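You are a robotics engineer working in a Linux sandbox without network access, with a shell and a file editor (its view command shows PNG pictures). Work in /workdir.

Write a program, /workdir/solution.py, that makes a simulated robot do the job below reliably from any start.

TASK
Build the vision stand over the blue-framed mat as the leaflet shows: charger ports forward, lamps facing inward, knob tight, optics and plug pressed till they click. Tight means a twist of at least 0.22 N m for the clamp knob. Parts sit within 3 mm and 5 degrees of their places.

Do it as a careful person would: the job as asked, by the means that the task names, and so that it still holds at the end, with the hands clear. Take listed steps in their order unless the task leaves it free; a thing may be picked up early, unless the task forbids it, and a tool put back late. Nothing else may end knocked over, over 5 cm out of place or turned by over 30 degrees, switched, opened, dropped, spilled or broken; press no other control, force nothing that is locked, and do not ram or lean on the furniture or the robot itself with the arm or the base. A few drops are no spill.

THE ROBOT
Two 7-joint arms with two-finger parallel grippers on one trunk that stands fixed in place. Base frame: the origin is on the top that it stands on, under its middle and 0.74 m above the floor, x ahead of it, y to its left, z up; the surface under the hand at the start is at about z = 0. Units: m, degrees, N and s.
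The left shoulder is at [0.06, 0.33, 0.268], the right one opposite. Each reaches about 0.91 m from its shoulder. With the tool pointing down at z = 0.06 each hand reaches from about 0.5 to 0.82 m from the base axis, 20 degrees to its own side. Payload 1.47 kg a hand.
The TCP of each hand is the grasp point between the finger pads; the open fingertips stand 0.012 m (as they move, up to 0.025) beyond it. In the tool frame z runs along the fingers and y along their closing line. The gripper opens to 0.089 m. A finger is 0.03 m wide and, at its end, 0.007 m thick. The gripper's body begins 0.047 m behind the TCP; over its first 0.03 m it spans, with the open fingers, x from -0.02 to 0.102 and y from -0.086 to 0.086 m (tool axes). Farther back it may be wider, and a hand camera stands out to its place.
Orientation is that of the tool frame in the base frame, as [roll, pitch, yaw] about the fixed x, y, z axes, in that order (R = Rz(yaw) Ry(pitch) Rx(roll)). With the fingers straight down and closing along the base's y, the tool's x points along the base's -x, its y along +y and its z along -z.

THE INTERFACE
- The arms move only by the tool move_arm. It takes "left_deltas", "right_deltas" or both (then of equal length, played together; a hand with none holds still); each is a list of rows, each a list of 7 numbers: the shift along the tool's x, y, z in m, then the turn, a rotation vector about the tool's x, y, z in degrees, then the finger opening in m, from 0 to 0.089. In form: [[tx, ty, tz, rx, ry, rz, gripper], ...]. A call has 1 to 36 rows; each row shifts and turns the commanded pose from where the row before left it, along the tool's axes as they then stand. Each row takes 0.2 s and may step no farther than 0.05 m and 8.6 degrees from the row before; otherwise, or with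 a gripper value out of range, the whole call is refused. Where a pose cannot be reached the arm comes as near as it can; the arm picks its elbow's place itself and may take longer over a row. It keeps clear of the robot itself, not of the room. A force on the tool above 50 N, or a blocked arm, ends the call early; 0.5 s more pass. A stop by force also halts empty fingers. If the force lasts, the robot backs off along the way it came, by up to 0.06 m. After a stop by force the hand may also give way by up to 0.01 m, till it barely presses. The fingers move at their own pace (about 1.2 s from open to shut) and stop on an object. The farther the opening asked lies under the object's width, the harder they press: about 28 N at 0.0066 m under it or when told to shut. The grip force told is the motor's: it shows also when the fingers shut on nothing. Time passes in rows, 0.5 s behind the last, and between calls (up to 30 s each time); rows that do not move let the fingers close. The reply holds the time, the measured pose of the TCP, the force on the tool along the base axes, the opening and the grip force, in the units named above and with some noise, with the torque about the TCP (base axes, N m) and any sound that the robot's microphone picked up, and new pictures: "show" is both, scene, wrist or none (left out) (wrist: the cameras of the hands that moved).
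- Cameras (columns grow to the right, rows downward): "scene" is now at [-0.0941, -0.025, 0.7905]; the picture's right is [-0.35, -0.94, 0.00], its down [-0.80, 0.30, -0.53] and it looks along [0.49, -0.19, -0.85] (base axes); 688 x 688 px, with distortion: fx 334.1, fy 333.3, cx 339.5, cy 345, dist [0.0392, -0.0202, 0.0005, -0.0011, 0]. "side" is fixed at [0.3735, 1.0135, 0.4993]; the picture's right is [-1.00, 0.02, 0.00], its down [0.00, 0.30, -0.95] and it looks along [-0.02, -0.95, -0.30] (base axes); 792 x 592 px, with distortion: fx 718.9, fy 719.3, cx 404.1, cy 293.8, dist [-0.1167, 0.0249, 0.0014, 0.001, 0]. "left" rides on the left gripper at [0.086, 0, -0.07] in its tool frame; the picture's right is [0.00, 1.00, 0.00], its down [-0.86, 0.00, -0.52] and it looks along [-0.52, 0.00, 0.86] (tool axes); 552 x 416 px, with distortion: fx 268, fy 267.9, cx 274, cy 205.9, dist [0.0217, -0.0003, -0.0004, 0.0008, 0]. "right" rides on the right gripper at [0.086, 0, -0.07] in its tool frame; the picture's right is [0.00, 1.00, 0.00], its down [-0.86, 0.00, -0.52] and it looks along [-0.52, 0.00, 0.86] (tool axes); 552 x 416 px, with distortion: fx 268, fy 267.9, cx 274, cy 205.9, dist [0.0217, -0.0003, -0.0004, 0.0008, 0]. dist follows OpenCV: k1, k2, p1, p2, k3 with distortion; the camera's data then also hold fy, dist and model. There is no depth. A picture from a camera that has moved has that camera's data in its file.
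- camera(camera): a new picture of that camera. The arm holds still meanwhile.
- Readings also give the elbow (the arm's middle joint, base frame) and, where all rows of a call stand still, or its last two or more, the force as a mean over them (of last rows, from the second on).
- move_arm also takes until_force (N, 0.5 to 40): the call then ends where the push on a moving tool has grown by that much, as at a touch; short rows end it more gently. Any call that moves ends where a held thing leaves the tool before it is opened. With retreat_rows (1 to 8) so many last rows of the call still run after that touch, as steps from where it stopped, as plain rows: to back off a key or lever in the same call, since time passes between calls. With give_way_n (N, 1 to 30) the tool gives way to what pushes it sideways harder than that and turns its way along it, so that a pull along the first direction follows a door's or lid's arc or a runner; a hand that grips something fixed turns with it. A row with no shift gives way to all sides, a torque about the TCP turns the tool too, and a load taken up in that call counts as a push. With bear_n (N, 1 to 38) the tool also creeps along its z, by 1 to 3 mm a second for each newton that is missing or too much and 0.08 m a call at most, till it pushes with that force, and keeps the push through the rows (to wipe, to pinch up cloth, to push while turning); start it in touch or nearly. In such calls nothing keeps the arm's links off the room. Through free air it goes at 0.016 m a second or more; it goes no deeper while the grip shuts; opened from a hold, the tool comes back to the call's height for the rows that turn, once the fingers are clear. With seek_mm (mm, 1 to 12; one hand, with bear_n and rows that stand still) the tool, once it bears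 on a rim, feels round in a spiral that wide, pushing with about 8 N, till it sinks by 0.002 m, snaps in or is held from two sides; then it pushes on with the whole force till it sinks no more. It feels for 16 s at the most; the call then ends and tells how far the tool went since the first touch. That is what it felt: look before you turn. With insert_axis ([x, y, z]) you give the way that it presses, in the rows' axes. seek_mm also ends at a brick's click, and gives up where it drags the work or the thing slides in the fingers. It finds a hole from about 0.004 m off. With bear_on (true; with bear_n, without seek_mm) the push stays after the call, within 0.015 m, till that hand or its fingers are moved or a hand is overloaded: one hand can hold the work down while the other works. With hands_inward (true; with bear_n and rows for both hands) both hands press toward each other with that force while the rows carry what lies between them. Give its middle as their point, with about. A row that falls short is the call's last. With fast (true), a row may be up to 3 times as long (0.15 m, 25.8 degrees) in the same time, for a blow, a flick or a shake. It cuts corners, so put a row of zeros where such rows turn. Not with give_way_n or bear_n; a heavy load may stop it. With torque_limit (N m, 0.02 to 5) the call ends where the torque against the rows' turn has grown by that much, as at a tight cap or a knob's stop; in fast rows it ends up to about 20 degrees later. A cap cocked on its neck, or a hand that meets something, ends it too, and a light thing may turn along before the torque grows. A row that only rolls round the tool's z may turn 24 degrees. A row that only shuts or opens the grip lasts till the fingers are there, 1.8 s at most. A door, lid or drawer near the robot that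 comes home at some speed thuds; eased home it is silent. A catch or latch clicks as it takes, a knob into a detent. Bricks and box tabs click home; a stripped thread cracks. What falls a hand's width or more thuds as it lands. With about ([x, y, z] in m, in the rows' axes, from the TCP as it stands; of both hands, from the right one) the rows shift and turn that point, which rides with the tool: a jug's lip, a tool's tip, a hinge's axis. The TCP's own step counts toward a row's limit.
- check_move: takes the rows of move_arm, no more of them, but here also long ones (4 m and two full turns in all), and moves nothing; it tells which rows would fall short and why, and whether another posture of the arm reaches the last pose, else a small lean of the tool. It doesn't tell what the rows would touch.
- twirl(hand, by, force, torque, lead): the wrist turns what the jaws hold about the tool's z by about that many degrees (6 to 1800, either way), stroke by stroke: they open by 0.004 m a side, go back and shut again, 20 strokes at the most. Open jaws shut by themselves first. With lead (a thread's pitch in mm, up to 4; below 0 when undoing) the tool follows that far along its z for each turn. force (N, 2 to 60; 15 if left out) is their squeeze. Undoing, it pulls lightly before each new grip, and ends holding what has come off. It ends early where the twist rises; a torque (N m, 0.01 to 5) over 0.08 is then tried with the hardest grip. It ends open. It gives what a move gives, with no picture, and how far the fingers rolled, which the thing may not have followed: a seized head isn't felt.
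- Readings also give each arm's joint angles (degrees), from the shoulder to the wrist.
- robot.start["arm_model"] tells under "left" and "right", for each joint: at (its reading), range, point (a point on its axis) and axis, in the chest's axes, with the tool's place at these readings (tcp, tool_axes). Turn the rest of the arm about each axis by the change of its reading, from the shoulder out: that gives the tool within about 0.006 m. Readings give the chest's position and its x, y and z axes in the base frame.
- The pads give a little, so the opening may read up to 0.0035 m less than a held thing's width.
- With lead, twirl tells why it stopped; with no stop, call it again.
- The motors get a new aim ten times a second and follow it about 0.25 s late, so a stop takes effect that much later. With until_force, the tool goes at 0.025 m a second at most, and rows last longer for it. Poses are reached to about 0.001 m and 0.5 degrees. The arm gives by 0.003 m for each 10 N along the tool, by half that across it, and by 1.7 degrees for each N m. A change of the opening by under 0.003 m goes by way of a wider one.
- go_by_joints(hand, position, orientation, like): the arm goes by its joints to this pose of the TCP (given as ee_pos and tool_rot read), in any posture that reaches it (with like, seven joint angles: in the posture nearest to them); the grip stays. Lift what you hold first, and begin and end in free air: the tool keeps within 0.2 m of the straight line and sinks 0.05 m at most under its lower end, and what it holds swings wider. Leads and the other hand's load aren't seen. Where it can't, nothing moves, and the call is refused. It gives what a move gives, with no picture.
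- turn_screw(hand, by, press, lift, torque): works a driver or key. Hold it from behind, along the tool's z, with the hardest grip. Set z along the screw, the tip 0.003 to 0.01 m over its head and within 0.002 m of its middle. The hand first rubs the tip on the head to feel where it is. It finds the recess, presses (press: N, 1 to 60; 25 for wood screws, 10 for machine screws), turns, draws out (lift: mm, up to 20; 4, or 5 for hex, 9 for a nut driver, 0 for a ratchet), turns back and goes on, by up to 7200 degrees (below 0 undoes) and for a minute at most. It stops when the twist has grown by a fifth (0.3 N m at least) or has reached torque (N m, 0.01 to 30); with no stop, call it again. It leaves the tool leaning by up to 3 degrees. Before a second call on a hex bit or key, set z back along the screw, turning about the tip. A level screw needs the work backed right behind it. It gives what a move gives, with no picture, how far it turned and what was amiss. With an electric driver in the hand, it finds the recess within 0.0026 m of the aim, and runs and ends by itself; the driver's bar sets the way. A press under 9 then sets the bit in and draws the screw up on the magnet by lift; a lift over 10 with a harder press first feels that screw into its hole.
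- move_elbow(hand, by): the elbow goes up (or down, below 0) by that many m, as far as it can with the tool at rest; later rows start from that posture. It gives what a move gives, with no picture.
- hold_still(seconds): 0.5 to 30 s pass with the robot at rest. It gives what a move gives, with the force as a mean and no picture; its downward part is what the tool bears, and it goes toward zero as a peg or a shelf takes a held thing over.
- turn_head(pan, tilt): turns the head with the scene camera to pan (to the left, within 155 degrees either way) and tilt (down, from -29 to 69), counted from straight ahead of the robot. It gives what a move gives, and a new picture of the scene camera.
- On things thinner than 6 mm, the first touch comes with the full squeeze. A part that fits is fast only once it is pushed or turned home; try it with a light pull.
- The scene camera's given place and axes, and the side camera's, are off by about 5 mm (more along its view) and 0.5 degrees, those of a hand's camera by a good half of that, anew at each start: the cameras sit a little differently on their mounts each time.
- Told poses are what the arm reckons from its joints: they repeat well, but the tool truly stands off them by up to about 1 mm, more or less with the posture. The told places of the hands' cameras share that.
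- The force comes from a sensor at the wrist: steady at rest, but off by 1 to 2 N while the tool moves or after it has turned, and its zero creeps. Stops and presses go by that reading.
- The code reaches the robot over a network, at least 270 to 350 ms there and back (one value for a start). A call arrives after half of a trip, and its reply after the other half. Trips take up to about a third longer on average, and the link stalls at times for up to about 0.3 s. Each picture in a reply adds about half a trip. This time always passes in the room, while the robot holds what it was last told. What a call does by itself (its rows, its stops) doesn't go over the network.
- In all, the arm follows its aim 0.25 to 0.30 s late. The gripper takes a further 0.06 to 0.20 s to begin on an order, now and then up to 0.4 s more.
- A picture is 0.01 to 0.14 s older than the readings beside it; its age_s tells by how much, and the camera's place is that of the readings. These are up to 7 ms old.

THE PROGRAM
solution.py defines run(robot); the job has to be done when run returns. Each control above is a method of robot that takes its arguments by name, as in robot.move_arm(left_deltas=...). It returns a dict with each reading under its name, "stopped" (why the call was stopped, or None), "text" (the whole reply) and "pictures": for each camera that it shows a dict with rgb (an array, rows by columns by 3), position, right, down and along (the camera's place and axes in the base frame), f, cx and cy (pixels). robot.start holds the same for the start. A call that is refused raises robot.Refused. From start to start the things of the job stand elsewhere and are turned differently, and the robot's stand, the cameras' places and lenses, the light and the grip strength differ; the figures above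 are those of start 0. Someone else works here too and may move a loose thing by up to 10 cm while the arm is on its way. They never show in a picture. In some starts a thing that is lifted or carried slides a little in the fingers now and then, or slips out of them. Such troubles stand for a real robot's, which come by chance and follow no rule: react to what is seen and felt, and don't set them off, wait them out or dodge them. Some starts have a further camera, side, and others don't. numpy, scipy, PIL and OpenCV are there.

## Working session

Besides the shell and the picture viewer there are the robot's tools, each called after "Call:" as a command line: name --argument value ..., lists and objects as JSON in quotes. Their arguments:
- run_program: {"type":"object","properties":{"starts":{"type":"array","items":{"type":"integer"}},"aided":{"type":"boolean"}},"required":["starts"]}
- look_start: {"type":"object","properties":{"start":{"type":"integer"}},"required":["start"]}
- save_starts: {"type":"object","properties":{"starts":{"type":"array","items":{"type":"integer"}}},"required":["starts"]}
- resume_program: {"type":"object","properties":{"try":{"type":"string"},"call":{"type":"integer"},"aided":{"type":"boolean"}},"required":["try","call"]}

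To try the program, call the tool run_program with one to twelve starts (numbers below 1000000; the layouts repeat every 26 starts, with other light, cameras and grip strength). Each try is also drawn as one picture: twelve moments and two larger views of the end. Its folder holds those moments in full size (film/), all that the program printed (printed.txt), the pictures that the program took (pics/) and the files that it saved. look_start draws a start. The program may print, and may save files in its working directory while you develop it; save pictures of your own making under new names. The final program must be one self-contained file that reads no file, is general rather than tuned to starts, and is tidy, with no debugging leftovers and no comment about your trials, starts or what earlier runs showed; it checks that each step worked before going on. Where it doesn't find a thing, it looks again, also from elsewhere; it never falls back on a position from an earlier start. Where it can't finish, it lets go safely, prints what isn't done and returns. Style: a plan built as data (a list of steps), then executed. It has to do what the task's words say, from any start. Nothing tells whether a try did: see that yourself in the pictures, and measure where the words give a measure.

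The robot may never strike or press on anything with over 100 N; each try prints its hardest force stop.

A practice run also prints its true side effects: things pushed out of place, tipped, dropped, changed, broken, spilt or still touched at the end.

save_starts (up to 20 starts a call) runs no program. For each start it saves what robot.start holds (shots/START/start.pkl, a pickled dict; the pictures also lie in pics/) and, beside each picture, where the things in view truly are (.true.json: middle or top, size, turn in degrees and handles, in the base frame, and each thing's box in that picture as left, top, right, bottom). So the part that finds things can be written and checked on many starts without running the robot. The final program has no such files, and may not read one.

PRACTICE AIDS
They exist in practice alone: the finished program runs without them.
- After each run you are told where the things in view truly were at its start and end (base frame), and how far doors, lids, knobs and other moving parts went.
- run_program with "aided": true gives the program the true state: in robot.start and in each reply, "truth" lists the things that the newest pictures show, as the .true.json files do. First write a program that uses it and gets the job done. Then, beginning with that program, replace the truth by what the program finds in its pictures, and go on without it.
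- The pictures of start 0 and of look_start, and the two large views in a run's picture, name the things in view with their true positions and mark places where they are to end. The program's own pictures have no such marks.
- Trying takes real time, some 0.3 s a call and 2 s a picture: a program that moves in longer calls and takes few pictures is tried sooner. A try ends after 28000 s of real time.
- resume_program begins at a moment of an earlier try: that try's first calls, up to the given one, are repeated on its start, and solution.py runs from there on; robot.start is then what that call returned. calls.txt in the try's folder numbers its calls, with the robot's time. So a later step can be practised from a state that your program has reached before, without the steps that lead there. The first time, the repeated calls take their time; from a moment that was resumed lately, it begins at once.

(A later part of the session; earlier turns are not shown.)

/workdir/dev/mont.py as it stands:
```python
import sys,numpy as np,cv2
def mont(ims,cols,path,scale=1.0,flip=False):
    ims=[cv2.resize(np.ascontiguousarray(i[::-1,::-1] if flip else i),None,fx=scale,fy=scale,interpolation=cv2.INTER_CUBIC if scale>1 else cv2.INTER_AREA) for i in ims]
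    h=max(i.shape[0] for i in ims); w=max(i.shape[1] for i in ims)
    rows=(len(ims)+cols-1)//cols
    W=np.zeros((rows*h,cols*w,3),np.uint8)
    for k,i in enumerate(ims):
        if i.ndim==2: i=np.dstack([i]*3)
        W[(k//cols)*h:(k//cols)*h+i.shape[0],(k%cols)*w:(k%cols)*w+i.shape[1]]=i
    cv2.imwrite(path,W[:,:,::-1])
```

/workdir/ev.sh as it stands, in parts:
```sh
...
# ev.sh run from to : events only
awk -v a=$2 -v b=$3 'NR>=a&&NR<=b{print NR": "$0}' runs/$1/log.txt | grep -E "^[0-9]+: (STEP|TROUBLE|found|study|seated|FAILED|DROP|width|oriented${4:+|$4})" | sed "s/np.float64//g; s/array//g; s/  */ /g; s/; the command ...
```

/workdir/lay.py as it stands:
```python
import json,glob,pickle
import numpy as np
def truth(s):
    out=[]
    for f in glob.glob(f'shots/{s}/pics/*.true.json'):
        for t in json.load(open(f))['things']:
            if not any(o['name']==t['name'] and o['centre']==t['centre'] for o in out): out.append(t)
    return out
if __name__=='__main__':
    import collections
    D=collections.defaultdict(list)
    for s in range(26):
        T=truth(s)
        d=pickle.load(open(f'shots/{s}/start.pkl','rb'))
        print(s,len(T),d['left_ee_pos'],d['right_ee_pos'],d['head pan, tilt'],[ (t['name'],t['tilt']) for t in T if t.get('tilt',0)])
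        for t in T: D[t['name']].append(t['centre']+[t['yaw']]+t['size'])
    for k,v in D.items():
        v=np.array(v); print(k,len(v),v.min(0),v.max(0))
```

```bash
cd /workdir && cat src/60_bench.py
```

```text
# ---------------------------------------------------------------- the workplace as seen

LOW_FLOOR = 0.07


def views(target, distance, azimuths, slants):
    """Camera poses that look at the target toward these azimuths, slanted so far from straight down."""
    return [pose(target) @ turn(EZ, azimuth + 90) @ turn(EX, 180 - slant) @ shift(z=-distance)
            for slant in slants for azimuth in azimuths]


class Bench:
    """Both arms, and what is known of the workplace."""

    def __init__(self, robot):
        self.robot, self.sounds = robot, []
        self.arms = left, right = Arm(robot, 'left', self.sounds), Arm(robot, 'right', self.sounds)
        left.other, right.other = right, left
        self.plate = self.active = None
        self.calibrated, self.blocked_views = [], []
        self.loose, self.built, self.mistakes, self.last_seen = [], {}, [], {}
        self.things, self.set_aside = np.zeros((0, 3)), Counter()
        self.strangers, self.accounted = cKDTree(self.things), set()

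    def furniture(self):
        return ([Body(shape, self.plate.T @ T) for shape, T in FURNITURE]
                + [Body(MAST_FOOT, pose())] + [arm.foot for arm in self.arms])

    def bodies(self):
        return [self.plate] + self.furniture() + self.loose + list(self.built.values())

    def others(self, part):
        return [body for body in self.bodies() if body is not part]

    def clutter(self):
        """The points of things that are none of the known bodies."""
        known = cKDTree(np.vstack([body.cloud[:, :2] for body in self.bodies()]))
        return self.things[known.query(self.things[:, :2])[0] > 7 * MM]

    def fitted(self, kind):
        """The part of that kind in the stand; for None, the base plate."""
        return next((part for part in self.built.values() if part.kind is kind), self.plate)

    def goal(self, step):
        """The pose that the step's part is to get."""
        return self.fitted(step.host).T @ pose(np.array(step.seat[:3]) * MM) @ turn(EZ, step.seat[3])

    def missing(self):
        """The kinds of the parts that are neither built in nor known to lie somewhere."""
        return list((Counter(KIT) - Counter(part.kind for part in [*self.loose, *self.built.values()])).elements())

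    def forget(self, part):
        self.things = self.clutter()
        self.last_seen[part.kind] = part.middle
        self.loose.remove(part)

    def weighed(self, part):
        """The sighting, rated lower where one has proved a mistake or where a thing lies that is not of the kit."""
        doubts = sum(old.kind is part.kind and part.off(old.T)[0] < 12 * MM for old in self.mistakes)
        strange = part.kind in self.accounted and np.mean(self.strangers.query(part.cloud)[0] < 5 * MM) > 0.3
        return replace(part, rating=part.rating * 0.75 ** (doubts + 3 * strange))

    def floor(self, load=None):
        """The height under which a loose part may be anywhere."""
        held = [load] + [arm.load for arm in self.arms]
        kinds = {step.kind for step in PLAN if step not in self.built} - {part.kind for part in held if part}
        return max([LOW_FLOOR] + [kind.shape.high[2] + 6 * MM for kind in kinds])

    def room(self, low=False):
        """The room for passing over the table or, if low, for reaching down to it.

        A load is not lifted over a loose column whose place is known, but carried round it.
        """
        points, floor = [body.cloud for body in self.bodies()], 0.012 if low else self.floor()
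        if not low:
            points += [apply(self.plate.T @ pose(BERTH) @ T, shape.cloud) for shape, T in FURNITURE]
            for part in self.loose:
                if part.kind is COLUMN and any(arm.load for arm in self.arms):
                    points += [thinned(part.cloud, 6 * MM) + 0.03 * way * [1, 1, 0] for way in directions(14)]
                    floor = LOW_FLOOR
        return Room(np.vstack(points), Plane(self.plate.T @ WALL), floor)

    def look(self, eyes, arms=None, ease=1.0):
        """A picture from the first of these camera poses that one of the arms takes with ease, or None."""
        room = self.room()
        for eye in eyes:
            T = eye @ inverse(HAND_CAMERA)
            if self.arms[0].tool_slack(T[:3, 3], T[:3, :3], room, OPEN) < 0 or any(
                    close(eye, other, 0.08, 40) for other in self.blocked_views):
                continue
            options = [(*posture, arm) for arm in arms or self.calibrated
                       for posture in itertools.islice(arm.postures([T], room), 1)]
            for q, awkward, arm in sorted(options, key=lambda o: o[1] + 0.4 * (o[2] is not self.active)):
                try:
                    if awkward < ease and self.use(arm).travel(q, room):
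                        if arm.opening < OPEN:
                            arm.grip(OPEN)
                        return arm.picture()
                except Blocked:
                    self.blocked_views.append(eye)
        return None

    def circle(self, point, distance, azimuth=0.0):
        """Pictures of a point from all round it, as far as the arms can get there."""
        return [picture for side in (45, 135, 225, 315) if (picture := self.look(
            views(point, distance, azimuth + side + np.array([0, -25, 25]), (30, 18, 6)), ease=1.5))]

    def use(self, arm):
        arm.other.park(self.room())
        self.active = arm
        return arm

    def table_points(self):
        """A grid over the part of the table where loose things can be."""
        grid = lattice(TABLE_LOW, TABLE_HIGH, 0.02)
        points = apply(self.plate.T, grid[(grid[:, 0] < 0.2) | (abs(grid[:, 1]) > 0.21)])
        return points[np.all([body.distance(points) > 0 for body in self.furniture()], 0)]

    def explore(self, pictures, points, interest):
        """Take the picture that adds most to what the pictures show of the points."""
        for picture in pictures:
            near = ramp(np.linalg.norm(points - picture.eye, axis=1), 0.55, 0.35)
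            framed = picture.within(picture.project(points))
            interest = interest * (1 - near * (0.25 * framed + 0.4 * picture.shows(points, self.furniture())))
        targets = thinned(points[interest > 0.3 * interest.max()], 0.1)
        eyes = [eye for target in targets for eye in views(target, 0.33, range(0, 360, 45), (15, 35))]

        def gain(eye):
            x, y, z = apply(inverse(eye), points).T
            framed = (abs(x) < 0.95 * z) & (y > -0.7 * z) & (y < 0.3 * z)
            fresh = min([1] + [np.linalg.norm(eye[:3, 3] - picture.eye) for picture in pictures])
            return interest @ (framed * ramp(np.sqrt(x * x + y * y + z * z), 0.55, 0.35)) * ramp(fresh, 0, 0.15)

        return self.look(sorted(eyes, key=gain, reverse=True))

    def calibrate(self, arm, pictures):
        """Find how the arm's camera sits on its mount, and where the plate is, from views all round it.

        Tells whether the pictures agree on that.
        """
        matches = []
        for picture in pictures:
            poses, _ = stencil_of(PLATE).climb(self.plate.T[None], [picture], (6, 6, 0, 0, 0, 1.5))
            alone = fit(Body(PLATE, poses[0]), [picture], (9, 9, 9, 2, 2, 2), reaches=(6, 4, 2, 2))
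            matches.append(Match(Body(PLATE, alone), picture, 2))
        level = shift(*self.plate.T[:2, 3], DECK) @ turn(EZ, heading(self.plate.T[:, 0]))

        def misses(x):
            arm.mount.error = nudge(x[:6])
            return np.concatenate([match.misses(level @ nudge(x[6:])) for match in matches])

        x, weights = np.zeros(12), np.concatenate([match.weights for match in matches]) / 20
        for tolerance in (20, 5, 1, 1):
            x = solve(misses, weights, x, [4 * MM] * 3 + [0.01] * 3 + [0.1, 0.1, 0.5 * MM, 1e-3, 1e-3, 0.1], tolerance)
        log('calibrated', arm.name, len(pictures), np.median(abs(misses(x))), step_of(arm.mount.error) * 1e3)
        if np.median(abs(misses(x))) > 0.6:
            arm.mount.error = pose()
            return False
        self.plate = Body(PLATE, level @ nudge(x[6:]))
        return True

    def search(self, places, pictures, count, hunches=()):
        """Bring up to date what is known to be at the places, from these pictures and more, up to the count."""
        x, y, _ = apply(inverse(self.plate.T), places).T
        interest = 0.05 + ramp(y, 0.48, 0.36) * ramp(x, -0.4, -0.3)
        while len(pictures) < count and (picture := self.explore(pictures, places, interest)):
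            pictures = pictures + [picture]
        for part in [part for part in self.loose if among(part.middle[None], places)[0]]:
            others = self.others(part)
            near = best_views(part.cloud, pictures, others)
            if len(near) > 1 and settle(part, near, others).rating < SURE and (
                    part.rating < 0.5 or edge_support(part, near, others) < 0.6):
                self.forget(part)
        self.things = np.r_[self.things[~among(self.things, places)], find_clutter(pictures, places)]
        found = find_parts(self.missing(), pictures, places, self.bodies(), self.weighed, hunches)
        log('found', len(pictures), [(p.kind.name, round(p.rating, 2), np.round(p.middle * 1e3), round(p.tilt)) for p in found])
        self.loose += found

    def search_round(self, point, distance, hunches):
        places = self.table_points()
        places = places[np.linalg.norm((places - point)[:, :2], axis=1) < 0.16]
        if len(places):
            self.search(places, self.circle(point, distance), 4, hunches)

    def study(self, part):
        """The part as it is seen from close by and from all round."""
        others = self.others(part)
        pictures = self.circle(part.middle, self.floor() + 0.16, heading(part.T[:, 0]))
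        pictures += part.pictures[:max(3 - len(pictures), 0)]
        options = [self.weighed(settle(part, pictures, others))]
        if options[0].rating < 0.55 or part.tilt > 1:
            options += find_parts([part.kind], pictures, part.cloud, others, self.weighed)
        seen = oriented(max(options, key=lambda option: option.rating), pictures, others)
        log('study', part.kind.name, len(pictures), [round(o.rating, 2) for o in options], np.round(seen.off(part.T), 4), round(seen.tilt), seen.middle * 1e3, truth_near(self.robot, seen))
        return replace(seen, studied=True)

    def locate(self, step):
        """The step's loose part. If none is known for sure, it is sought where it was, at its seat, then everywhere."""
        kind, goal = step.kind, self.goal(step)
        seated = [Part(kind.shape, shift(z=share * step.depth * MM) @ goal, kind) for share in (0, 0.6)]
        searches = [lambda: self.search_round(self.last_seen.get(kind, self.plate.middle) * [1, 1, 0], 0.33, seated),
                    lambda: self.search(self.table_points(), [], 11, seated)]
        if goal[2, 3] > LOW_FLOOR:
            searches.insert(1, lambda: self.search_round(goal[:3, 3], 0.26, seated))
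        while True:
            part = max((part for part in self.loose if part.kind is kind), key=lambda part: part.rating, default=None)
            if part and not part.studied and (part.rating < 0.5 or part.tilt > 1 or kind in TWO_FACED):
                seen = self.study(part)
                self.forget(part)
                (self.loose if seen.rating > LEAST_RATING else self.mistakes).append(seen)
            elif part and (part.rating > SURE or not searches):
                return part
            elif searches:
                searches.pop(0)()
            else:
                self.mistakes = [old for old in self.mistakes if old.kind is not kind]
                raise Trouble(f'the {kind.name} is not to be found')

    def sight_plate(self):
        """The base plate as the first pictures show it, or else as the head sees it when it looks round."""
        pictures = [Picture(self.robot.start['pictures'][name], Mount()) for name in ('scene', 'left', 'right')]
        for pan, tilt in ((0, 55), (-30, 50), (30, 50), (-10, 65), (0, 45)):
            if plate := find_plate(pictures):
                return plate
            pictures = [Picture(self.robot.turn_head(pan=pan, tilt=tilt)['pictures']['scene'], Mount())]
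        raise Trouble('the base plate is not to be found')

    def survey(self):
        """Find the plate, calibrate the cameras of both hands on it, and find the loose parts."""
        self.plate = self.sight_plate()
        overview = []
        for (ease, distance), arm in itertools.product(((1.0, 0.32), (3.0, 0.36)), self.arms):
            if arm not in self.calibrated:
                middle = self.plate.T[:3, 3]
                azimuths = heading(middle - self.use(arm).chain.shoulder) + np.array([0, -20, 20, -40, 40])
                pictures = [picture for aside, slant in ((-80, 25), (0, 42), (80, 25), (170, 15)) if (
                    picture := self.look(views(middle, distance, azimuths + aside, slant + np.array([0, 10, -10])),
                                         [arm], ease))]
                if len(pictures) >= 3 and self.calibrate(arm, pictures):
                    overview += pictures
                    self.calibrated.append(arm)
        if not self.calibrated:
            raise Trouble('neither hand gets a good view of the base plate')
        self.search(self.table_points(), overview, len(overview) + 10)
        self.strangers = cKDTree(self.clutter())
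        self.accounted = set(KIT) - {*self.missing(), *(part.kind for part in self.loose if part.rating < 0.45)}
```

```bash
cd /workdir && cat src/45_search.py src/46_find.py; sed -n 93p runs/032_start25/log.txt | sed "s/np.float64//g; s/array//g; s/  */ /g"; sed -n 104,124p runs/032_start25/log.txt | cut -c1-260
```

```text
# ---------------------------------------------------------------- finding shapes by colour

def directions(count):
    """Unit vectors spread evenly over the sphere."""
    z = 1 - (2 * np.arange(count) + 1) / count
    angle = np.arange(count) * np.pi * (3 - np.sqrt(5))
    return np.c_[np.sqrt(1 - z * z) * np.cos(angle), np.sqrt(1 - z * z) * np.sin(angle), z]


def fair_picks(colours, count):
    """Indices spread over all points, of which those with a rare colour get more than their share."""
    weights = np.cumsum(np.sum(colours == colours[:, None], 1) ** -0.55)
    return np.searchsorted(weights, (np.arange(count) * 0.618034 + 0.1) % 1 * weights[-1])


class Stencil:
    """Points on a shape that should show its colours, points beside it that should not, and its edges."""
    ways = directions(160)

    def __init__(self, shape):
        picks = fair_picks(shape.skin[2][::3], 90) * 3
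        points, normals, colours = (values[picks] for values in shape.skin)
        rim, a, b, rim_colours = (values[fair_picks(shape.creases[3], 30)] for values in shape.creases)
        halo = np.r_[points[::2] + 3.5 * MM * normals[::2], rim + 2.5 * MM * (a + b)]
        halo_colours = np.r_[colours[::2], rim_colours]
        telling = ~np.isin(halo_colours, ('any', 'grey'))
        halo, halo_colours = halo[telling], halo_colours[telling]
        points, normals, colours = (values[colours != 'any'] for values in (points, normals, colours))
        self.middle, self.rim = points[colours != 'grey'].mean(0), thinned(shape.creases[0], 4 * MM)
        self.points = np.insert(np.r_[points, halo], 3, 1, 1).T.astype(np.float32)
        self.colours = np.array([COLOURS.index(name) for name in np.r_[colours, halo_colours]])
        groups = np.r_[colours, ['halo'] * len(halo)]
        self.groups = (groups[:, None] == np.r_[np.unique(colours), ['halo']]).astype(np.float32)
        self.weights = np.array([np.r_[np.maximum(normals @ way - 0.1, 0) * ~shape.hides(points, 9 * way),
                                       ~shape.hides(halo - way, 9 * way, 1.5 * MM)]
                                 for way in self.ways], np.float32)
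        self.edges = np.array([self.outline(shape, way) for way in self.ways], np.float32)

    @staticmethod
    def outline(shape, way):
        """Short pieces of the shape's outline as seen from that way, each as both its ends."""
        points, tangents, bounding, colours = shape.edges(9 * way)
        picks = np.flatnonzero(bounding)[fair_picks(colours[bounding], 44)]
        return np.insert(np.r_[points[picks], (points + MM * tangents)[picks]], 3, 1, 1).T

    @staticmethod
    def lookup(picture, poses, points):
        """Where the points fall in the picture, as complex numbers and as indices, and whether they show."""
        u, v, depth = np.moveaxis((picture.K @ inverse(picture.T)[:3] @ poses).astype(np.float32) @ points, 1, 0)
        (columns, rows), depth = picture.size, np.maximum(depth, 1e-3)
        u, v = u / depth + 0.5, v / depth + 0.5
        inside = (u > 1) & (u < columns) & (v > 1) & (v < rows)
        index = (v.astype(np.int32) * columns + u.astype(np.int32)) * inside
        return u + 1j * v, index, inside & (picture.open_view.take(index) > 0)

    def match(self, poses, pictures):
        """How well the colours, and how well the edges, match at each of the poses (n, 4, 4), from 0 to 1."""
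        middles = poses[:, :3, :3] @ self.middle + poses[:, :3, 3]
        matched, seen, expected = np.zeros((3, len(poses), self.groups.shape[1]))
        edges, edges_seen = 0, 1e-6
        for picture in pictures:
            way = np.einsum('nji,nj->ni', poses[:, :3, :3], picture.eye - middles)
            nearness, way = 1 / np.linalg.norm(way[0]), np.argmax(way @ self.ways.T, 1)
            _, index, shown = self.lookup(picture, poses, self.points)
            weights = self.weights[way] * shown
            expected = np.maximum(expected, nearness * (self.weights @ self.groups)[way])
            seen += nearness * (weights @ self.groups)
            index = index + self.colours * picture.open_view.size
            matched += nearness / 255 * (weights * picture.colours.take(index) @ self.groups)
            pixels, index, shown = (np.split(values, 2, 1) for values in self.lookup(picture, poses, self.edges[way]))
            along = pixels[1] - pixels[0] + 1e-6
            agreement = ramp((picture.grain.take(index[0]) * along.conj() / along).real, 0.2, 0.85)
            edges += nearness * np.sum(shown[0] * agreement, 1)
            edges_seen += nearness * np.maximum(shown[0].sum(1), 8)
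        share = matched / np.maximum(seen, 0.6 * expected + 1e-6)
        say = np.sqrt(expected[:, :-1]) + 1e-6
        inside = (np.sum(say * np.sqrt(share[:, :-1]), 1) / say.sum(1)) ** 2
        return inside * (1 - 0.8 * share[:, -1]), edges / edges_seen

    def scores(self, poses, pictures):
        colours, edges = self.match(poses, pictures)
        return np.sqrt(colours) * (0.1 + edges)

    def standing(self, poses, heights):
        """The poses, raised or lowered till the shape's lowest point is at these heights."""
        poses = poses.copy()
        poses[..., 2, 3] += heights - self.lowest(poses)
        return poses

    def lowest(self, poses):
        return poses[..., 2, 3] + (poses[..., 2, :3] @ self.rim.T).min(-1)

    def climb(self, poses, pictures, spread, rounds=6, tries=40):
        """Improve each pose by shrinking random steps; the spread is in mm and degrees."""
        random = np.random.default_rng(0)
        spread = np.r_[np.array(spread[:3]) * MM, np.radians(spread[3:])]
        for shrink in 0.7 ** np.arange(rounds):
            steps = random.normal(size=(tries, 6)) * spread * shrink
            steps[0] = 0
            middles = poses[:, :3, :3] @ self.middle + poses[:, :3, 3]
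            tried = np.repeat(poses[:, None], tries, 1)
            tried[..., :3, :3] = Rotation.from_rotvec(steps[:, 3:]).as_matrix() @ tried[..., :3, :3]
            tried[..., :3, 3] = middles[:, None] + steps[:, :3] - tried[..., :3, :3] @ self.middle
            tried = self.standing(tried, self.lowest(poses)[:, None] + steps[:, 2])
            scores = self.scores(tried.reshape(-1, 4, 4), pictures).reshape(len(poses), tries)
            poses = tried[np.arange(len(poses)), scores.argmax(1)]
        return poses, scores.max(1)


stencil_of = cache(Stencil)


def agreement(pictures, colour, heights, places, cell):
    """A grid round the places, and for each of its points the share of the pictures that show the colour there."""
    (x0, y0), (x1, y1) = places[:, :2].min(0) - 0.06, places[:, :2].max(0) + 0.06
    grid = np.moveaxis(np.mgrid[x0:x1:cell, y0:y1:cell, 0:1], 0, -1)[:, :, 0] + np.mean(heights) * EZ
    total = seen = np.zeros(grid.shape[:2], np.float32)
    backward = cv2.WARP_INVERSE_MAP | cv2.INTER_LINEAR
    for picture in pictures:
        depth = ((grid - picture.eye) @ picture.T[:3, 2]).astype(np.float32)
        weight = (depth > 0.05) * ramp(depth, 1.1, 0.3)
        for height in heights:
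            onto = picture.K @ inverse(picture.T)[:3] @ [[0, cell, x0], [cell, 0, y0], [0, 0, height], [0, 0, 1]]
            clear, shown = (cv2.warpPerspective(layer, onto, depth.shape[::-1], flags=backward)
                            for layer in (picture.open_view, picture.colours[COLOURS.index(colour)]))
            total, seen = total + weight * (clear * shown), seen + weight * clear
    return grid, total / (255 * (seen + 0.3))


def among(points, places):
    return cKDTree(places[:, :2]).query(points[:, :2])[0] < 0.025


def find_clutter(pictures, places):
    """Points over the places at which most pictures show a thing of any kind."""
    layers = [agreement(pictures, 'thing', [height], places, 4 * MM) for height in np.arange(4 * MM, 0.05, 5 * MM)]
    points = np.vstack([grid[share > 0.72] for grid, share in layers])
    return points[among(points, places)]


def colour_spots(pictures, colour, heights, pattern, places):
    """Where among the places the pictures agree best on that pattern of points in that colour, at those heights."""
    cell = 3 * MM
    grid, share = agreement(pictures, colour, heights, places, cell)
    blur = 1 + 0.7 * pattern[:, :2].std() / cell
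    bins = (np.arange(-int(6 * blur), int(6 * blur) + 2) - 0.5) * cell
    kernel = ndimage.gaussian_filter(np.histogram2d(*pattern[:, :2].T, bins)[0], 0.7)
    kernel -= 0.9 * ndimage.gaussian_filter(kernel, blur)
    spots = cv2.filter2D(share ** 2, -1, kernel / kernel.clip(0).sum())
    peaks = (spots == ndimage.maximum_filter(spots, 5)) & (spots > 0.01)
    peaks = grid[peaks][np.argsort(-spots[peaks])]
    return peaks[among(peaks, places)]


def find_plate(pictures):
    """The base plate, found by its blue frame and coloured rings, or None."""
    points, _, colours = PLATE.skin
    spots = colour_spots(pictures, 'blue', [DECK], points[colours == 'blue'], lattice((0, -0.7), (0.8, 0.7), 0.03))[:4]
    if not len(spots):
        return None
    poses = np.array([pose(spot) @ turn(EZ, yaw) for spot in spots for yaw in range(0, 360, 15)])
    poses, scores = stencil_of(PLATE).climb(poses, pictures, (12, 12, 0, 0, 0, 8), rounds=8)
    return Body(PLATE, poses[scores.argmax()]) if scores.max() > 0.3 else None


LEAST_RATING, SURE = 0.2, 0.33


@dataclass(eq=False)
class Part(Body):
    """A part as it was seen, how well the pictures bore it out, and those pictures."""
    kind: Kind
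    rating: float = 1.0
    pictures: tuple = ()
    studied: bool = False

    @property
    def tilt(self):
        return float(angle_between(self.T[:3, 2], EZ))

    @property
    def top_side(self):
        """The normal, in the part's axes, of that side of it which is most nearly on top."""
        up = self.T[2, :3]
        return unit(up * (abs(up) == abs(up).max() if self.kind.sides or abs(up[2]) > 0.75 else [1, 1, 0]))

    @property
    def level(self):
        return angle_between(self.top_side, self.T[2, :3]) < 1

    def at(self, T):
        return replace(self, T=T)

    def off(self, T):
        """By what distance and angle the part is off that pose, as far as its symmetry lets one tell."""
        period = 360 / self.kind.sides if self.kind.sides else 1e-3
        spin = heading((inverse(T) @ self.T)[:, 0]) % period
        return (np.linalg.norm(self.middle - self.at(T).middle),
                max(angle_between(self.T[:3, 2], T[:3, 2]), min(spin, period - spin)))

    def collides(self, bodies):
        return any(np.mean(a.distance(b.cloud) < MM) > 0.3
                   for body in self.beside(bodies, 0) for a, b in ((self, body), (body, self)))

    def hover(self, bodies):
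        """How far the part would drop till it met the table or one of the bodies; below zero if sunk in.

        What is strung on the column may stay at any height.
        """
        if any(body.shape is COLUMN.shape and body.distance(self.T[None, :3, 3])[0] < 0 for body in bodies):
            return 0.0
        points, graze = self.cloud, 1.5 * MM
        drops = np.arange(-5 * MM, min(points[:, 2].min(), 0.03), 0.5 * MM)
        met = np.zeros(len(drops), bool)
        for body in self.beside(bodies, 0.01):
            met |= np.mean(body.distance(points - (drops[:, None, None] + graze) * EZ) < -graze, 1) > 0.01
        return drops[met][0] * (not met[0]) if met.any() else points[:, 2].min()


def best_views(points, pictures, others, count=5):
    """The nearest pictures that show most of the points."""
    points = points[::len(points) // 25 + 1]
    nearest = sorted(pictures, key=lambda picture: np.linalg.norm(picture.eye - points.mean(0)))
    return list(itertools.islice((p for p in nearest if p.shows(points, others).mean() > 0.4), count))


def rated(part, pictures, others):
    colour = stencil_of(part.shape).match(part.T[None], pictures)[0][0]
    edges = edge_support(part, pictures, others)
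    sunk = [-body.distance(part.cloud).min() for body in part.beside(others, 0)
            if part.tilt > 1 or body.shape is not RACK]
    rests = ramp(max([abs(part.hover(others))] + sunk), 6 * MM, 2 * MM)
    return replace(part, rating=np.sqrt(colour) * edges * rests, pictures=tuple(pictures))


def levelled(part):
    """The part turned about its middle till its top side is level."""
    up = part.T[2, :3]
    square = turn(unit(np.cross(part.top_side, up)), angle_between(part.top_side, up))
    return part.at(part.T @ pose(part.shape.middle) @ square @ pose(-part.shape.middle))


def settle(part, pictures, others):
    """The part's pose made exact by the edges in the pictures that show it best."""
    def leaning(part):
        return rated(part.at(fit(part, pictures, (2, 2, 2, 9, 9, 9), others, (4, 3, 2, 2), search=8)), pictures, others)

    def resting(part):
        part = part.at(fit(part, pictures, (3, 3, 3, 0, 0, 7), others, (3,), search=10))
        part = part.at(shift(z=-part.hover(others)) @ part.T)
        return rated(part.at(fit(part, pictures, (3, 3, 0.3, 0, 0, 8), others)), pictures, others)

    pictures, others = best_views(part.cloud, pictures, others), part.beside(others, 0.12)
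    if len(pictures) < 2:
        return replace(part, rating=0.0)
    if part.tilt > 1:
        options = [part := leaning(part), resting(levelled(part))]
    else:
        options = [part := resting(part)]
        if 0.15 < part.rating < 0.5 and any(body.distance(part.cloud).min() < 2 * MM for body in others):
            options.append(leaning(part))
    return max(options, key=lambda option: option.rating * (1 if option.level else 0.8))


def evidence(part, pictures, others):
    """How much more of the part's edges and prints the pictures bear out than they deny."""
    length, _, _, found = edge_hits(part, pictures, others)
    total = length @ (found - 0.3)
    for prism, picture in itertools.product(part.shape.prints, pictures):
        points, normals, _ = (values[prism.holds(part.shape.skin[0])] for values in part.shape.skin)
        weights = np.sum(unit(apply(inverse(part.T), picture.eye) - points) * normals, 1) - 0.15
        seen = (weights > 0) & picture.shows(apply(part.T, points), others)
        columns, rows = np.round(picture.project(points[seen], part.T)).astype(int).T
        total += 2 * weights[seen] @ (picture.colours[COLOURS.index(prism.colour), rows, columns] / 255 - 0.25)
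    return total


def oriented(part, pictures, others):
    """The part in that one of the turns with the same outline which suits its edges and its prints best."""
    def turned(T, axis, angle):
        return T @ pose(part.shape.middle) @ turn(axis, angle) @ pose(-part.shape.middle)

    pictures, others = best_views(part.cloud, pictures, others), part.beside(others, 0.12)
    if part.kind is COLLAR and part.tilt > 120:
        return part.at(turned(part.T, EX, 180))
    if part.kind not in TWO_FACED or not pictures:
        return part
    ways = 2 if np.ptp((part.shape.high - part.shape.low)[:2]) < 5 * MM else 1
    fits = [fit(part.at(turned(part.T, EZ, angle)), pictures, (2, 2, 0.3, 0, 0, 3), others, search=6)
            for angle in (0, 90)[:ways]]
    options = [(evidence(part.at(turned(turned(T, EZ, half), EX, over)), pictures, others), 90 * quarter + half, over)
               for quarter, T in enumerate(fits) for half in (0, 180)[:2 // part.kind.sides] for over in (0, 180)[:ways]]
    log('oriented', [round(o[0]) for o in options])
    _, angle, over = max(options)
    return part.at(turned(turned(part.T, EZ, angle), EX, over))


def ledges(places, bodies):
    """The rough heights at which a part may have come to rest, each with the places over which it may."""
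    tops = np.vstack([apply(body.T, body.shape.skin[0][body.shape.skin[1] @ body.T[2, :3] > 0.9]) for body in bodies])
    tops = tops[among(tops, places) & (tops[:, 2] > 1.5 * DECK - MM)]
    heights = DECK * np.round((tops[:, 2] + MM) / DECK)
    return [(0, places), (DECK, places)] + [(height, tops[heights == height]) for height in np.unique(heights)]


def supports(point, ledge, bodies):
    """The heights to try for a part that seems to rest near the point, on a ledge that high."""
    if ledge > DECK:
        return ledge + DECK * np.array([-0.45, -0.1, 0.25])
    raised = any(body.distance(np.r_[point[:2], DECK / 2][None])[0] < 5 * MM for body in bodies)
    return (0, DECK / 3, DECK) if raised else (0,)


def sightings(kind, pictures, places, others, upright):
    """The best guesses at where a part of this kind stands upright, or lies in some other way."""
    stencil, middle, size = stencil_of(kind.shape), kind.patch.mean(0), np.ptp(kind.patch, axis=0)
    attitudes = kind.attitudes([0] if upright else [50, 90, 120, 180]) @ pose(-middle)
    pattern = np.vstack([apply(T, kind.patch[::len(attitudes)]) for T in attitudes])
    reach = 2 * MM + size.max() / 10
    offsets = lattice((-reach, -reach), (reach + MM, reach + MM), reach / (1 + reach // 0.006)) if upright else [0]
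    spots = []
    for ledge, region in ledges(places, others):
        heights = ledge + (middle[2] if upright else size.min() / 2)
        heights = heights + size[2] * (np.linspace(-0.4, 0.4, 6) if upright and size[2] > 0.05 else np.zeros(1))
        some = colour_spots(pictures, kind.colour, heights, pattern, region)
        some = some[np.all([body.distance(some) > 2 * MM for body in others], 0)]
        spots.extend(np.insert(some, 3, ledge, 1)[:2 if ledge > DECK else 14 if upright else 8])
    starts = []
    for *spot, ledge in thinned(np.reshape(spots, (-1, 4)), 0.012):
        if near := best_views(spot + 4 * MM * directions(9), pictures, others, 4):
            poses = np.vstack([pose(np.add(spot, offset)) @ attitudes for offset in offsets])
            poses = np.vstack([stencil.standing(poses, support) for support in supports(spot, ledge, others)])
            scores = stencil.scores(poses, near)
            starts.append((scores.max(), poses[np.argsort(-scores)[:3 if upright else 8]], near))
    spread = (3, 3, 1.5, 0, 0, 8) if upright else (2.5, 2.5, 0.7, 9, 9, 14)
    guesses = [guess for _, poses, near in sorted(starts, key=lambda start: -start[0])[:7]
               for guess in zip(*stencil.climb(poses, near, spread, rounds=7, tries=30))]
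    found = []
    for T, score in sorted(guesses, key=lambda guess: -guess[1]):
        part = Part(kind.shape, T, kind)
        twins = sum(np.linalg.norm(part.middle - other.middle) < 0.01 for other in found)
        if score > 0.3 and len(found) < 5 and twins < 2 and not part.collides(others):
            found.append(settle(part, pictures, others))
    return found


def find_parts(kinds, pictures, places, others, weighed=lambda part: part, hunches=()):
    """The parts of these kinds that the pictures show at the places, apart from the other bodies."""
    def guess(kind, others, upright):
        return map(weighed, sightings(kind, pictures, places, others, upright))

    def choose(least):
        chosen = []
        for part in sorted(guesses, key=lambda part: -part.rating * (1 if part.tilt < 1 else 0.8)):
            wanted = kinds.count(part.kind) > sum(other.kind is part.kind for other in chosen)
            if wanted and part.rating > least and not part.collides(chosen):
                chosen.append(part)
        return chosen

    guesses = [weighed(settle(hunch, pictures, others)) for hunch in hunches if hunch.kind in kinds]
    guesses += [part for kind in Counter(kinds) for part in guess(kind, others, True)]
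    sure = choose(0.55)
    for kind in Counter(kinds) - Counter(part.kind for part in sure):
        guesses += [*guess(kind, others + sure, False), *(guess(kind, others + sure, True) if sure else ())]
    return choose(LEAST_RATING)


found 18 [('camera', (0.75), ([ 91., -134., 18.]), 0), ('clamp collar', (0.71), ([473., 109., 5.]), 0), ('part nest', (0.68), ([ 179., -116., 7.]), 0), ('clamp knob', (0.68), ([197., 15., 11.]), 0), ('lens', (0.68), ([ 506., -419., 21.]), 0), ('side lamp', (0.66), ([105., 158., 32.]), 0), ('column', (0.64), ([ 340., -398., 85.]), 0), ('camera arm', (0.62), ([ 410., -307., 10.]), 0), ('ring light', (0.59), ([ 268., -279., 14.]), 0), ('purple pin', (0.57), ([217., 143., 19.]), 0), ('charger', (0.56), ([ 278., -376., 15.]), 0), ('side lamp', (0.54), ([144., 74., 31.]), 0), ('radio plug', (0.52), ([459., 179., 18.]), 0), ('red peg', (0.5), ([363., 170., 15.]), 0), ('yellow peg', (0.46), ([ 189., -226., 15.]), 0), ('green peg', (0.43), ([104., -77., 15.]), 0), ('black peg', (0.33), ([318., 28., 8.]), 90)]
  #80 go_by_joints r  t 233.1 p [259.2  86.9 225.9] F [-2.5 -0.6  3.6] M [ 0.07 -0.46  0.04] w 88.8 0.0  dq3 q[-18  -8  79 119  10  63 -78]
  #81 move_arm r 1r {'show': 'wrist'} t 234.2 p [259.   87.  225.9] F [-2.5 -0.9  3.2] M [ 0.11 -0.45  0.05] w 88.8 0.0 
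    pic 21
study black peg 4 [np.float64(0.29), np.float64(0.33)] [  0.02 105.09] 90 [332.01  36.28  15.66] ('TRUE', [0.319, 0.024, 0.008], -172.0, 90, [-0.002, 0.017])
STEP black peg 17.5 left 0 Pinch 0 90.27769586953858 [12.5  0.   4. ] Spare None 90 90 MB389
  #82 go_by_joints r  t 250.0 p [ 466.4 -187.1  249.2] F [-5.3 -2.3  6.3] M [ 0.4  -0.92  0.14] w 88.8 0.0  dq0 q[-42 -14  59 120   8  68 -58]
  #83 go_by_joints r  t 251.6 p [ 420.  -500.2  287.7] F [-6.2 -3.5  7.7] M [ 0.58 -1.17  0.15] w 88.8 0.1  dq1 q[-66 -19  39 122   5  74 -39]
  #84 go_by_joints r  t 253.8 p [ -77.8 -622.   348.8] F [-3.2 -1.4  4.2] M [ 0.2  -0.57  0.06] w 88.8 0.0  dq4 q[-111  -30   -3  125   -1   85    1]
  #85 go_by_joints l  t 256.1 p [372.4 528.6 298. ] F [-0.4  0.3 -0.6] M [-0.03 -0.05 -0.02] w 88.8 0.0  dq0 q[-50 -22  16 127   4  75 -24]
  #86 go_by_joints l  t 259.2 p [331.6  26.6 236.9] F [-0.2  0.2 -0.8] M [-0.02 -0.03 -0.01] w 88.8 0.1  dq1 q[ 11 -15  34 128   9  64 -49]
  #87 move_arm l 1r {'show': 'wrist'} t 262.2 p [331.1  25.7 236.4] F [-0.3  0.4 -0.5] M [-0.04 -0.04 -0.03] w 45.2 0.1 
    pic 22
recheck black peg [0.   2.03] 0.27 [333.41  36.18  15.66] ('TRUE', [0.319, 0.024, 0.008], -172.0, 90, [-0.002, 0.017])
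  #88 move_arm l 13r  t 266.1 p [331.2  25.9  75.1] F [-0.2  0.2 -0.7] M [-0.02 -0.02 -0.01] w 45.2 0.0 
  #89 move_arm l 1r {'show': 'wrist'} t 267.2 p [331.1  25.6  75.5] F [-0.1  0.1 -0.8] M [ 0.   -0.02 -0.01] w 45.2 0.0 
    pic 23
recheck black peg [0.   1.62] 0.0 [333.84  34.03  15.64] ('TRUE', [0.319, 0.024, 0.008], -172.0, 90, [-0.002, 0.017])
TROUBLE the black peg is not where it was
  #90 move_arm l 12r  t 271.1 p [332.   26.2 236.1] F [-0.2  0.1 -0.8] M [ 0.01 -0.03 -0.01] w 45.2 0.0 
  #91 go_by_joints l  t 273.1 p [276.2 -21.  213.8] F [-0.2  0.2 -0.2] M [-0.02 -0.01 -0.01] w 45.2 0.0  dq1 q[ 41 -10  16 130   5  60 -80]
  #92 move_arm l 3r  t 275.1 p [276.5 -20.2 214.2] F [-0.2  0.  -0.2] M [ 0.01 -0.03  0.  ] w 88.8 0.0 
```

```bash
cd /workdir && cat dev/h1.py dev/h2.py; cat dev/spy.py
```

```text
import glob,os,time
for f in sorted(glob.glob('/workdir/src/*.py')): exec(compile(open(f).read(),f,'exec'))
for f in ('dev/pic0.py','dev/mont.py'): exec(open('/workdir/'+f).read())
import pickle
log=lambda *a:None
truth_near=truth_in_hand=note=lambda *a:''
sys.path.insert(0,'/workdir')
np.set_printoptions(precision=2,suppress=True,linewidth=170)
def crop(pic,bodies,size=300,span=None,gam=0.7,centre=None,flip=True):
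    """zoomed crop round the first body with edges drawn"""
    b=bodies[0] if bodies else None
    c3=b.middle if centre is None else centre
    c=pic.project(c3); r=(span or b.shape.radius*1.25)/pic.pixel_size(c3); k=size/(2*r)
    im=cv2.warpAffine(pic.rgb,np.array([[k,0,size/2-k*c[0]],[0,k,size/2-k*c[1]]]),(size,size),flags=cv2.INTER_CUBIC)
    im=(255*(im/255.)**gam).astype(np.uint8)
    for b in bodies:
        p,t,bd,_=b.shape.edges(apply(inverse(b.T),pic.eye)); uv=(pic.project(p,b.T)-c)*k+size/2
        for u,x in zip(uv,bd):
            if abs(u).max()<5000: cv2.circle(im,tuple(np.round(u*4).astype(int).tolist()),3,(0,255,255) if x else (255,0,255),-1,cv2.LINE_AA,2)
    return np.ascontiguousarray(im[::-1,::-1]) if flip else im
def ortho(pic,T,xr,yr,res,grid=10,gam=0.7):
    p=Pic.__new__(Pic); p.rgb=pic.rgb; p.f=np.diag(pic.K)[:2]; p.c=pic.K[:2,2]; p.dist=np.zeros(5); p.T=pic.T
    return p.ortho(T,xr,yr,res,grid,gam)
def label(im,t): cv2.putText(im,t,(2,im.shape[0]-4),0,0.42,(0,0,0),3); cv2.putText(im,t,(2,im.shape[0]-4),0,0.42,(255,255,0),1); return im
def load(run):
    if isinstance(run,int): run=glob.glob('/workdir/runs/%03d_*'%run)[0]
    M={}; out=[]
    if os.path.exists(run+'/p.pks'):
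        D=dict(pics=[]); fh=open(run+'/p.pks','rb')
        while True:
            try: d=pickle.load(fh)
            except Exception: break
            if 'rgb' in d: D['pics'].append(d)
            elif 'plate' in d: D['plate']=d['plate']; M[d['hand']]=Mount(d['error'])
            else: D['pics'][d['id']].update(d)
    else: D=pickle.load(open(run+'/p.pkl','rb'))
    for d in D['pics']:
        p=Picture.__new__(Picture); p.__dict__.update({k:v for k,v in d.items() if k not in('error','tool')})
        p.mount=M.setdefault(d['hand'],Mount(d['error'])); p.fingers=Body(fingers_shape(round(d['width'],4)),d['tool']); out.append(p)
    D['pics']=out; D['mounts']=M; D['start']=int(run.split('start')[-1]); return D
def measure(shape,obs,spread=(3,3,0,0,0,3),jit=0.3,prior=1.0,reach=2,masked=True,only=False,quiet=False):
    """obs: list of (T, pictures, others). Prints fitted prism dimensions."""
    K=len(shape.prisms); rows=[];res=[];W=[]; npic=sum(len(o[1]) for o in obs); n=6*K+6*len(obs)+3*npic+1; k=0
    for gi,(T,pics,others) in enumerate(obs):
        for p in pics:
            m=Match(Body(shape,T),p,reach,others,masked); P=m.points; k+=1
            if not len(P): continue
            r=m.misses(T); G=np.array([(m.misses(T@pose(1e-4*e))-r)*10 for e in np.eye(3)]).T  # px per mm
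            J=np.zeros((len(P),n)); done=np.zeros(len(P),bool)
            for i,pr in list(enumerate(shape.prisms))[::-1]:
                mid=np.full(len(P),(pr.top+pr.bottom)/2)
                on=(abs(pr.distance(P[:,0],P[:,1],mid))<1e-6)&(P[:,2]>pr.bottom-1e-6)&(P[:,2]<pr.top+1e-6)&~done; done|=on
                d=(P[:,:2]-pr.at)/pr.half; rod_=abs(pr.corner-pr.half[0])<1e-9
                J[on,6*i]=((G[:,0]*d[:,0]+rod_*G[:,1]*d[:,1])/2)[on]; J[on,6*i+1]=0 if rod_ else (G[:,1]*d[:,1]/2)[on]
                J[on,6*i+2]=G[on,0]*(pr.at[0]!=0); J[on,6*i+3]=G[on,1]*(pr.at[1]!=0)
                thin=pr.top-pr.bottom<0.3*MM
                J[on,6*i+4]=(G[:,2]*(abs(P[:,2]-pr.bottom)<1e-6))[on]*(not thin); J[on,6*i+5]=(G[:,2]*(abs(P[:,2]-pr.top)<1e-6))[on]*(not thin)
            pv=pose(apply(T,shape.middle))
            for a in range(6):
                e=np.zeros(6); e[a]=1e-4 if a<3 else np.radians(.1); J[:,6*K+6*gi+a]=(m.misses(pv@nudge(e)@inverse(pv)@T)-r)*10
            o=6*K+6*len(obs)+3*(k-1); J[:,o:o+3]=G
            a,b=[p.sample(p.smooth(),(m.pixels+s*2*m.normals)[None])[0].mean(1) for s in(1,-1)]; J[:,-1]=(a-b)/(a+b+10)
            rows.append(J);res.append(r);W.append(m.weights*(m.bounding if only else 1))
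    J=np.vstack(rows);r=np.concatenate(res);W=np.concatenate(W)
    sp=np.r_[[prior]*(6*K),list(spread)*len(obs),[jit]*(3*npic),1]+1e-6; x=np.zeros(n)
    for tol in (reach,reach,1,1,.7,.7,.7):
        w=W/(1+((r+J@x)/tol)**2)**2; H=J.T*w@J+np.diag(sp**-2); x=-np.linalg.solve(H,J.T*w@r)
    sd=np.sqrt(np.diag(np.linalg.inv(H)))
    print('res %.3f -> %.3f  bias %.2f'%(np.median(abs(r[W>.2])),np.median(abs((r+J@x)[W>.2])),x[-1]))
    if not quiet:
      for i,pr in enumerate(shape.prisms):
        v=np.r_[2*pr.half,pr.at,pr.bottom,pr.top]/MM
        print('  ',pr.colour,' '.join('%s %.4g>%.2f'%(nm,a,a+d) for nm,a,d,s in zip(('sx','sy','x','y','z0','z1'),v,x[6*i:],sd[6*i:]) if s<0.5*prior))
    return x
def recal(D,quiet=True):
    B=Bench.__new__(Bench); D['plates']={}
    for h,m in D['mounts'].items():
        B.plate=Body(PLATE,D['plate']); a=Arm.__new__(Arm); a.mount=m; e=step_of(m.error)
        r=B.calibrate(a,[p for p in D['pics'] if p.hand==h and p.tag=='cal']); D['plates'][h]=B.plate.T
        if not quiet: print(D['start'],h,round(r,2),(step_of(m.error)-e)*1e3,B.plate.T[:3,3]*1e3)
    return D
import lay
NAMES={'side lamp':'side lamp','charger':'demo charger','purple pin':None}
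def bench(D):
    class R: start=pickle.load(open(f'/workdir/shots/{D["start"]%26}/start.pkl','rb'))
    B=Bench(R); B.plate=Body(PLATE,D['plate']); return B
def miss(part,s):
    nm=part.kind.name; nm='corner peg' if 'peg' in nm else NAMES.get(nm,nm)
    ts=[t for t in lay.truth(s%26) if t['name']==nm]
    if not ts: return 0,0,0
    t=min(ts,key=lambda t:np.linalg.norm(part.middle-t['centre']))
    dy={'side lamp':-90,'part nest':90,'demo charger':90,'camera arm':90}.get(nm,0); per=360/part.kind.sides if part.kind.sides else 0
    return np.linalg.norm(part.middle-t['centre'])*1e3,part.tilt-t['tilt'],((heading(part.T[:,0])-t['yaw']-dy+per/2)%per-per/2 if per and not t['tilt'] else 0)
import sys
exec(open('dev/h1.py').read())
def helds():
    for d in pickle.load(open('/tmp/held.pkl','rb')):
        p=Picture.__new__(Picture); p.__dict__.update({k:d[k] for k in('rgb','K','size','told','spheres')}); p.mount=Mount(d['error']); p.fingers=Body(fingers_shape(round(d['width'],3)),d['tool'])
        kind=next(k for k in KIT if k.name==d['name'])
        yield d,p,Part(kind.shape,d['T'],kind)
import re
def events(run,pat):
    last=0
    for l in open('runs/'+run+'/log.txt'):
        if l.startswith('    pic'): last=int(l.split()[1])
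        elif re.search(pat,l): yield last,l
def kind_of(n): return next(k for k in KIT if k.name.endswith(n))
def unslim(d):
    p=Picture.__new__(Picture); p.__dict__.update({k:d[k] for k in('K','size','told','spheres')}); p.rgb=cv2.imdecode(d['rgb'],1); p.mount=Mount(d['error']); p.fingers=Body(fingers_shape(round(d['width'],3)),d['tool']); return p
def studies(pat):
    for d in pickle.load(open('/tmp/study.pkl','rb')):
        if re.search(pat,d['name']): yield d,[unslim(p) for p in d['pics']],bench(d),kind_of(d['name'])
def world(s,k):
    w=pickle.load(open('dev/worlds.pkl','rb'))[s]; B=bench(w); B.__class__=Builder; K={k.name:k for k in KIT}
    B.loose=[Part(K[n].shape,T,K[n],1,(),True) for n,T,r in w['loose']]; B.things=w['things']; B.calibrated=list(B.arms)
    for a in B.arms: a.q=REST.copy(); a.waiting=a.spheres(a.q)[0]
    for st in PLAN[:k]:
        B.forget(next(p for p in B.loose if p.kind is st.kind)); B.built[st]=Part(st.kind.shape,B.goal(st),st.kind)
    return B
def dropped(seed):
    r=np.random.default_rng(seed); s=r.choice([14,4,20,6,17,5,0,2,22,12,1,7,9]); k=seed%17; B=world(s,k); st=PLAN[k]
    p=next(p for p in B.loose if p.kind is st.kind); B.forget(p)
    for q in B.loose: q.rating=.9
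    u=r.random(); A=pose() if u<.25 else turn(EX,180) if u<.45 else turn(EX,90)@turn(EZ,90*r.integers(4))
    if st.kind in (COLUMN,LAMP) or (st.kind.name[-3:] in('peg','pin','lug') and u<.38): A=turn(EX,90)@turn(EZ,180*r.integers(2))
    if st.kind in (NEST,BOOM,COLLAR) and .45<u<.9: A=turn(EX,180*(u>.7))
    if st.kind is COLLAR and u<.9: A=pose()
    while True:
        pos=p.middle+np.clip(r.uniform(-.4,1.5),0,1)*(B.goal(st)[:3,3]-p.middle)+r.normal(size=3)*.05
        for h in (0,DECK):
            q=p.at(stencil_of(p.shape).standing((pose(pos)@turn(EZ,r.uniform(0,360))@A@pose(-p.shape.middle))[None],h)[0])
            if min(min(b.distance(q.cloud+.001*EZ).min(),q.distance(b.cloud-.001*EZ).min()) for b in B.bodies())>0 and (h==0 or B.plate.distance(q.middle[None]*[1,1,0]+.008*EZ)[0]<-.005) and among(q.middle[None],B.table_points())[0]:
                B.loose.append(q); return s,B,st,q
def desc(m): return '%s %.0f %s%d %s%d>%s%d'%(m.take.kind.name.split()[-1],m.cost,m.arm.name[0],m.flip,type(m.take).__name__[0],m.take.pitch,type(m.target).__name__[:2],round(m.target.part.tilt))

def light_load(run,want):
    """only the wanted pictures of a run"""
    fh=open('runs/'+run+'/p.pks','rb'); i=-1; M={}; P={}; D=dict(start=int(run.split('start')[1]))
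    while True:
        try: d=pickle.load(fh)
        except Exception: break
        if 'rgb' in d:
            i+=1
            if i in want:
                p=Picture.__new__(Picture); p.__dict__.update({k:v for k,v in d.items() if k not in('error','tool')}); p.mount=M.setdefault(d['hand'],Mount()); p.fingers=Body(fingers_shape(round(d['width'],3)),d['tool']); P[i]=p
        elif 'plate' in d: D['plate']=d['plate']; M.setdefault(d['hand'],Mount()).error=d['error']
    return D,P
def surveyed(run):
    f='/tmp/w_%s.pkl'%run
    if not os.path.exists(f):
        n=next(events(run,'^found'))[0]+1; D,P=light_load(run,range(n)); B=bench(D); B.calibrated=list(B.arms); B.search(B.table_points(),list(P.values()),n)
        pickle.dump(dict(D,loose=[(p.kind.name,p.T,p.rating) for p in B.loose],things=B.things),open(f,'wb'))
    w=pickle.load(open(f,'rb')); B=bench(w); B.__class__=Builder; K={k.name:k for k in KIT}
    B.loose=[Part(K[n].shape,T,K[n],max(r,.6),(),True) for n,T,r in w['loose']]; B.things=w['things']; B.calibrated=list(B.arms)
    B.strangers=cKDTree(B.clutter()); B.accounted=set(KIT)
    for a in B.arms: a.q=REST.copy(); a.waiting=a.spheres(a.q)[0]
    return B
def state(run,k,skip=()):
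    """k steps built, the part of step k missing"""
    B=surveyed(run)
    for i,st in enumerate(PLAN[:k+1]):
        if i in skip: continue
        B.forget(next(p for p in B.loose if p.kind is st.kind))
        if i<k: B.built[st]=Part(st.kind.shape,B.goal(st),st.kind)
    return B
def pics_before(run,line,n):
    last=max(int(l.split()[1]) for l in open('runs/'+run+'/log.txt').readlines()[:line] if l.startswith('    pic'))
    return list(light_load(run,range(last-n+1,last+1))[1].values())
import time as _time, pickle as _pickle
np.set_printoptions(precision=2,suppress=True,linewidth=200)
_LOG=open('log.txt','w')
def log(*a): print(*a,file=_LOG,flush=True)
class Spy:
    def __init__(s,robot): s._r=robot; s.start=robot.start; s.Refused=robot.Refused; s.n=0; s.t0=_time.time(); s.truth=robot.start.get('truth'); s.last=robot.start; s.inside=0
    def __getattr__(s,name):
        def call(**kw):
            s.n+=1; t=_time.time()
            h=kw.get('hand') or kw.get('camera') or ('left' if 'left_deltas' in kw else 'right')
            opts={k:v for k,v in kw.items() if k not in('hand','camera','left_deltas','right_deltas','position','orientation','like')}
            rows=kw.get(h+'_deltas')
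            head=f'  #{s.n} {name} {h[0]} '+(f'{len(rows)}r ' if rows else '')+(str(opts) if opts else '')
            try: o=getattr(s._r,name)(**kw)
            except s.Refused as e: log(head,'REFUSED',np.array(kw.get('like',[])),e); s.n-=1; raise
            s.inside+=_time.time()-t
            if 'truth' in o and o['truth']: s.truth=o['truth']
            notes=[l for l in o['text'].split('\n') if not l.startswith(('left_','right_','chest','head','clock','left joints allow','right joints allow','truth','taken'))]
            if h+'_ee_pos' in o:
                s.last=o
                dq=' dq%.0f'%abs(np.array(kw['like'])-o[h+'_joint angles']).max()+' q'+str(np.round(o[h+'_joint angles']).astype(int)) if 'like' in kw else ''
                log(head,'t',o['clock'],'p',np.array(o[h+'_ee_pos'])*1000,'F',np.array(o[h+'_contact_force']),'M',np.array(o[h+'_ft_torque']),'w',round(o[h+'_gripper_width']*1000,1),o[h+'_grip_force'],dq,*notes)
            else: log(head,*[n[:300] for n in notes])
            return o
        return call
def slim(p):
    return dict(rgb=p.rgb,K=p.K,size=p.size,told=p.told,error=p.mount.error,spheres=p.spheres,hand=getattr(p,'hand',None),width=getattr(p,'width',None),tool=p.fingers.T if p.fingers else None,tag=getattr(p,'tag',None),q=getattr(p,'q',None),n=getattr(p,'n',None),extra=getattr(p,'extra',None))
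import traceback as _tb, cProfile as _cp, resource as _res
_PF=open('p.pks','wb'); _N=[0]
def dump(**d): _pickle.dump(d,_PF); _PF.flush()
_pic=Arm.picture
def _picture(self,*a,**k):
    p=_pic(self,*a,**k); p.hand=self.name; p.width=self.width; p.q=self.q; p.n=self.robot.n; p.id=_N[0]; _N[0]+=1; dump(**slim(p),truth=self.robot.truth); log('    pic',p.id); return p
Arm.picture=_picture
_cal=Bench.calibrate
def _calibrate(self,arm,pictures):
    ok=_cal(self,arm,pictures); dump(plate=self.plate.T,hand=arm.name,error=arm.mount.error); return ok
Bench.calibrate=_calibrate
def guarded(f):
    def run(robot):
        robot=Spy(robot); pr=_cp.Profile()
        if PROFILE: pr.enable()
        try: f(robot)
        except Exception as e: log(_tb.format_exc()); print('CRASH',repr(e)[:150])
        if PROFILE: pr.disable(); pr.dump_stats('prof')
        print(round(_time.time()-robot.t0),round(robot.inside),'cpu',round(_time.process_time()),'MB',_res.getrusage(0).ru_maxrss//1000,_time.strftime('%X'))
    return run
PROFILE=False
run=guarded(run)
def truth_near(robot,part):
    ts=[t for t in robot.truth or [] if part.kind.name.split()[-1] in t['name'].split()[-1]]
    if not ts: return ''
    t=min(ts,key=lambda t:np.linalg.norm(part.middle-t['centre'])); return 'TRUE',t['centre'],t['yaw'],t['tilt'],t['foot_top_z']
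def truth_in_hand(robot,held,arm):
    t=truth_near(robot,held)
    return t and ('TRUE',np.round((np.array(t[1])-held.middle)@arm.T[:3,:3]*1e3,1),t[3])
def note(picture,tag,part):
    dump(id=picture.id,tag=tag,extra=[(part.kind.name,part.T)]); return ''
```

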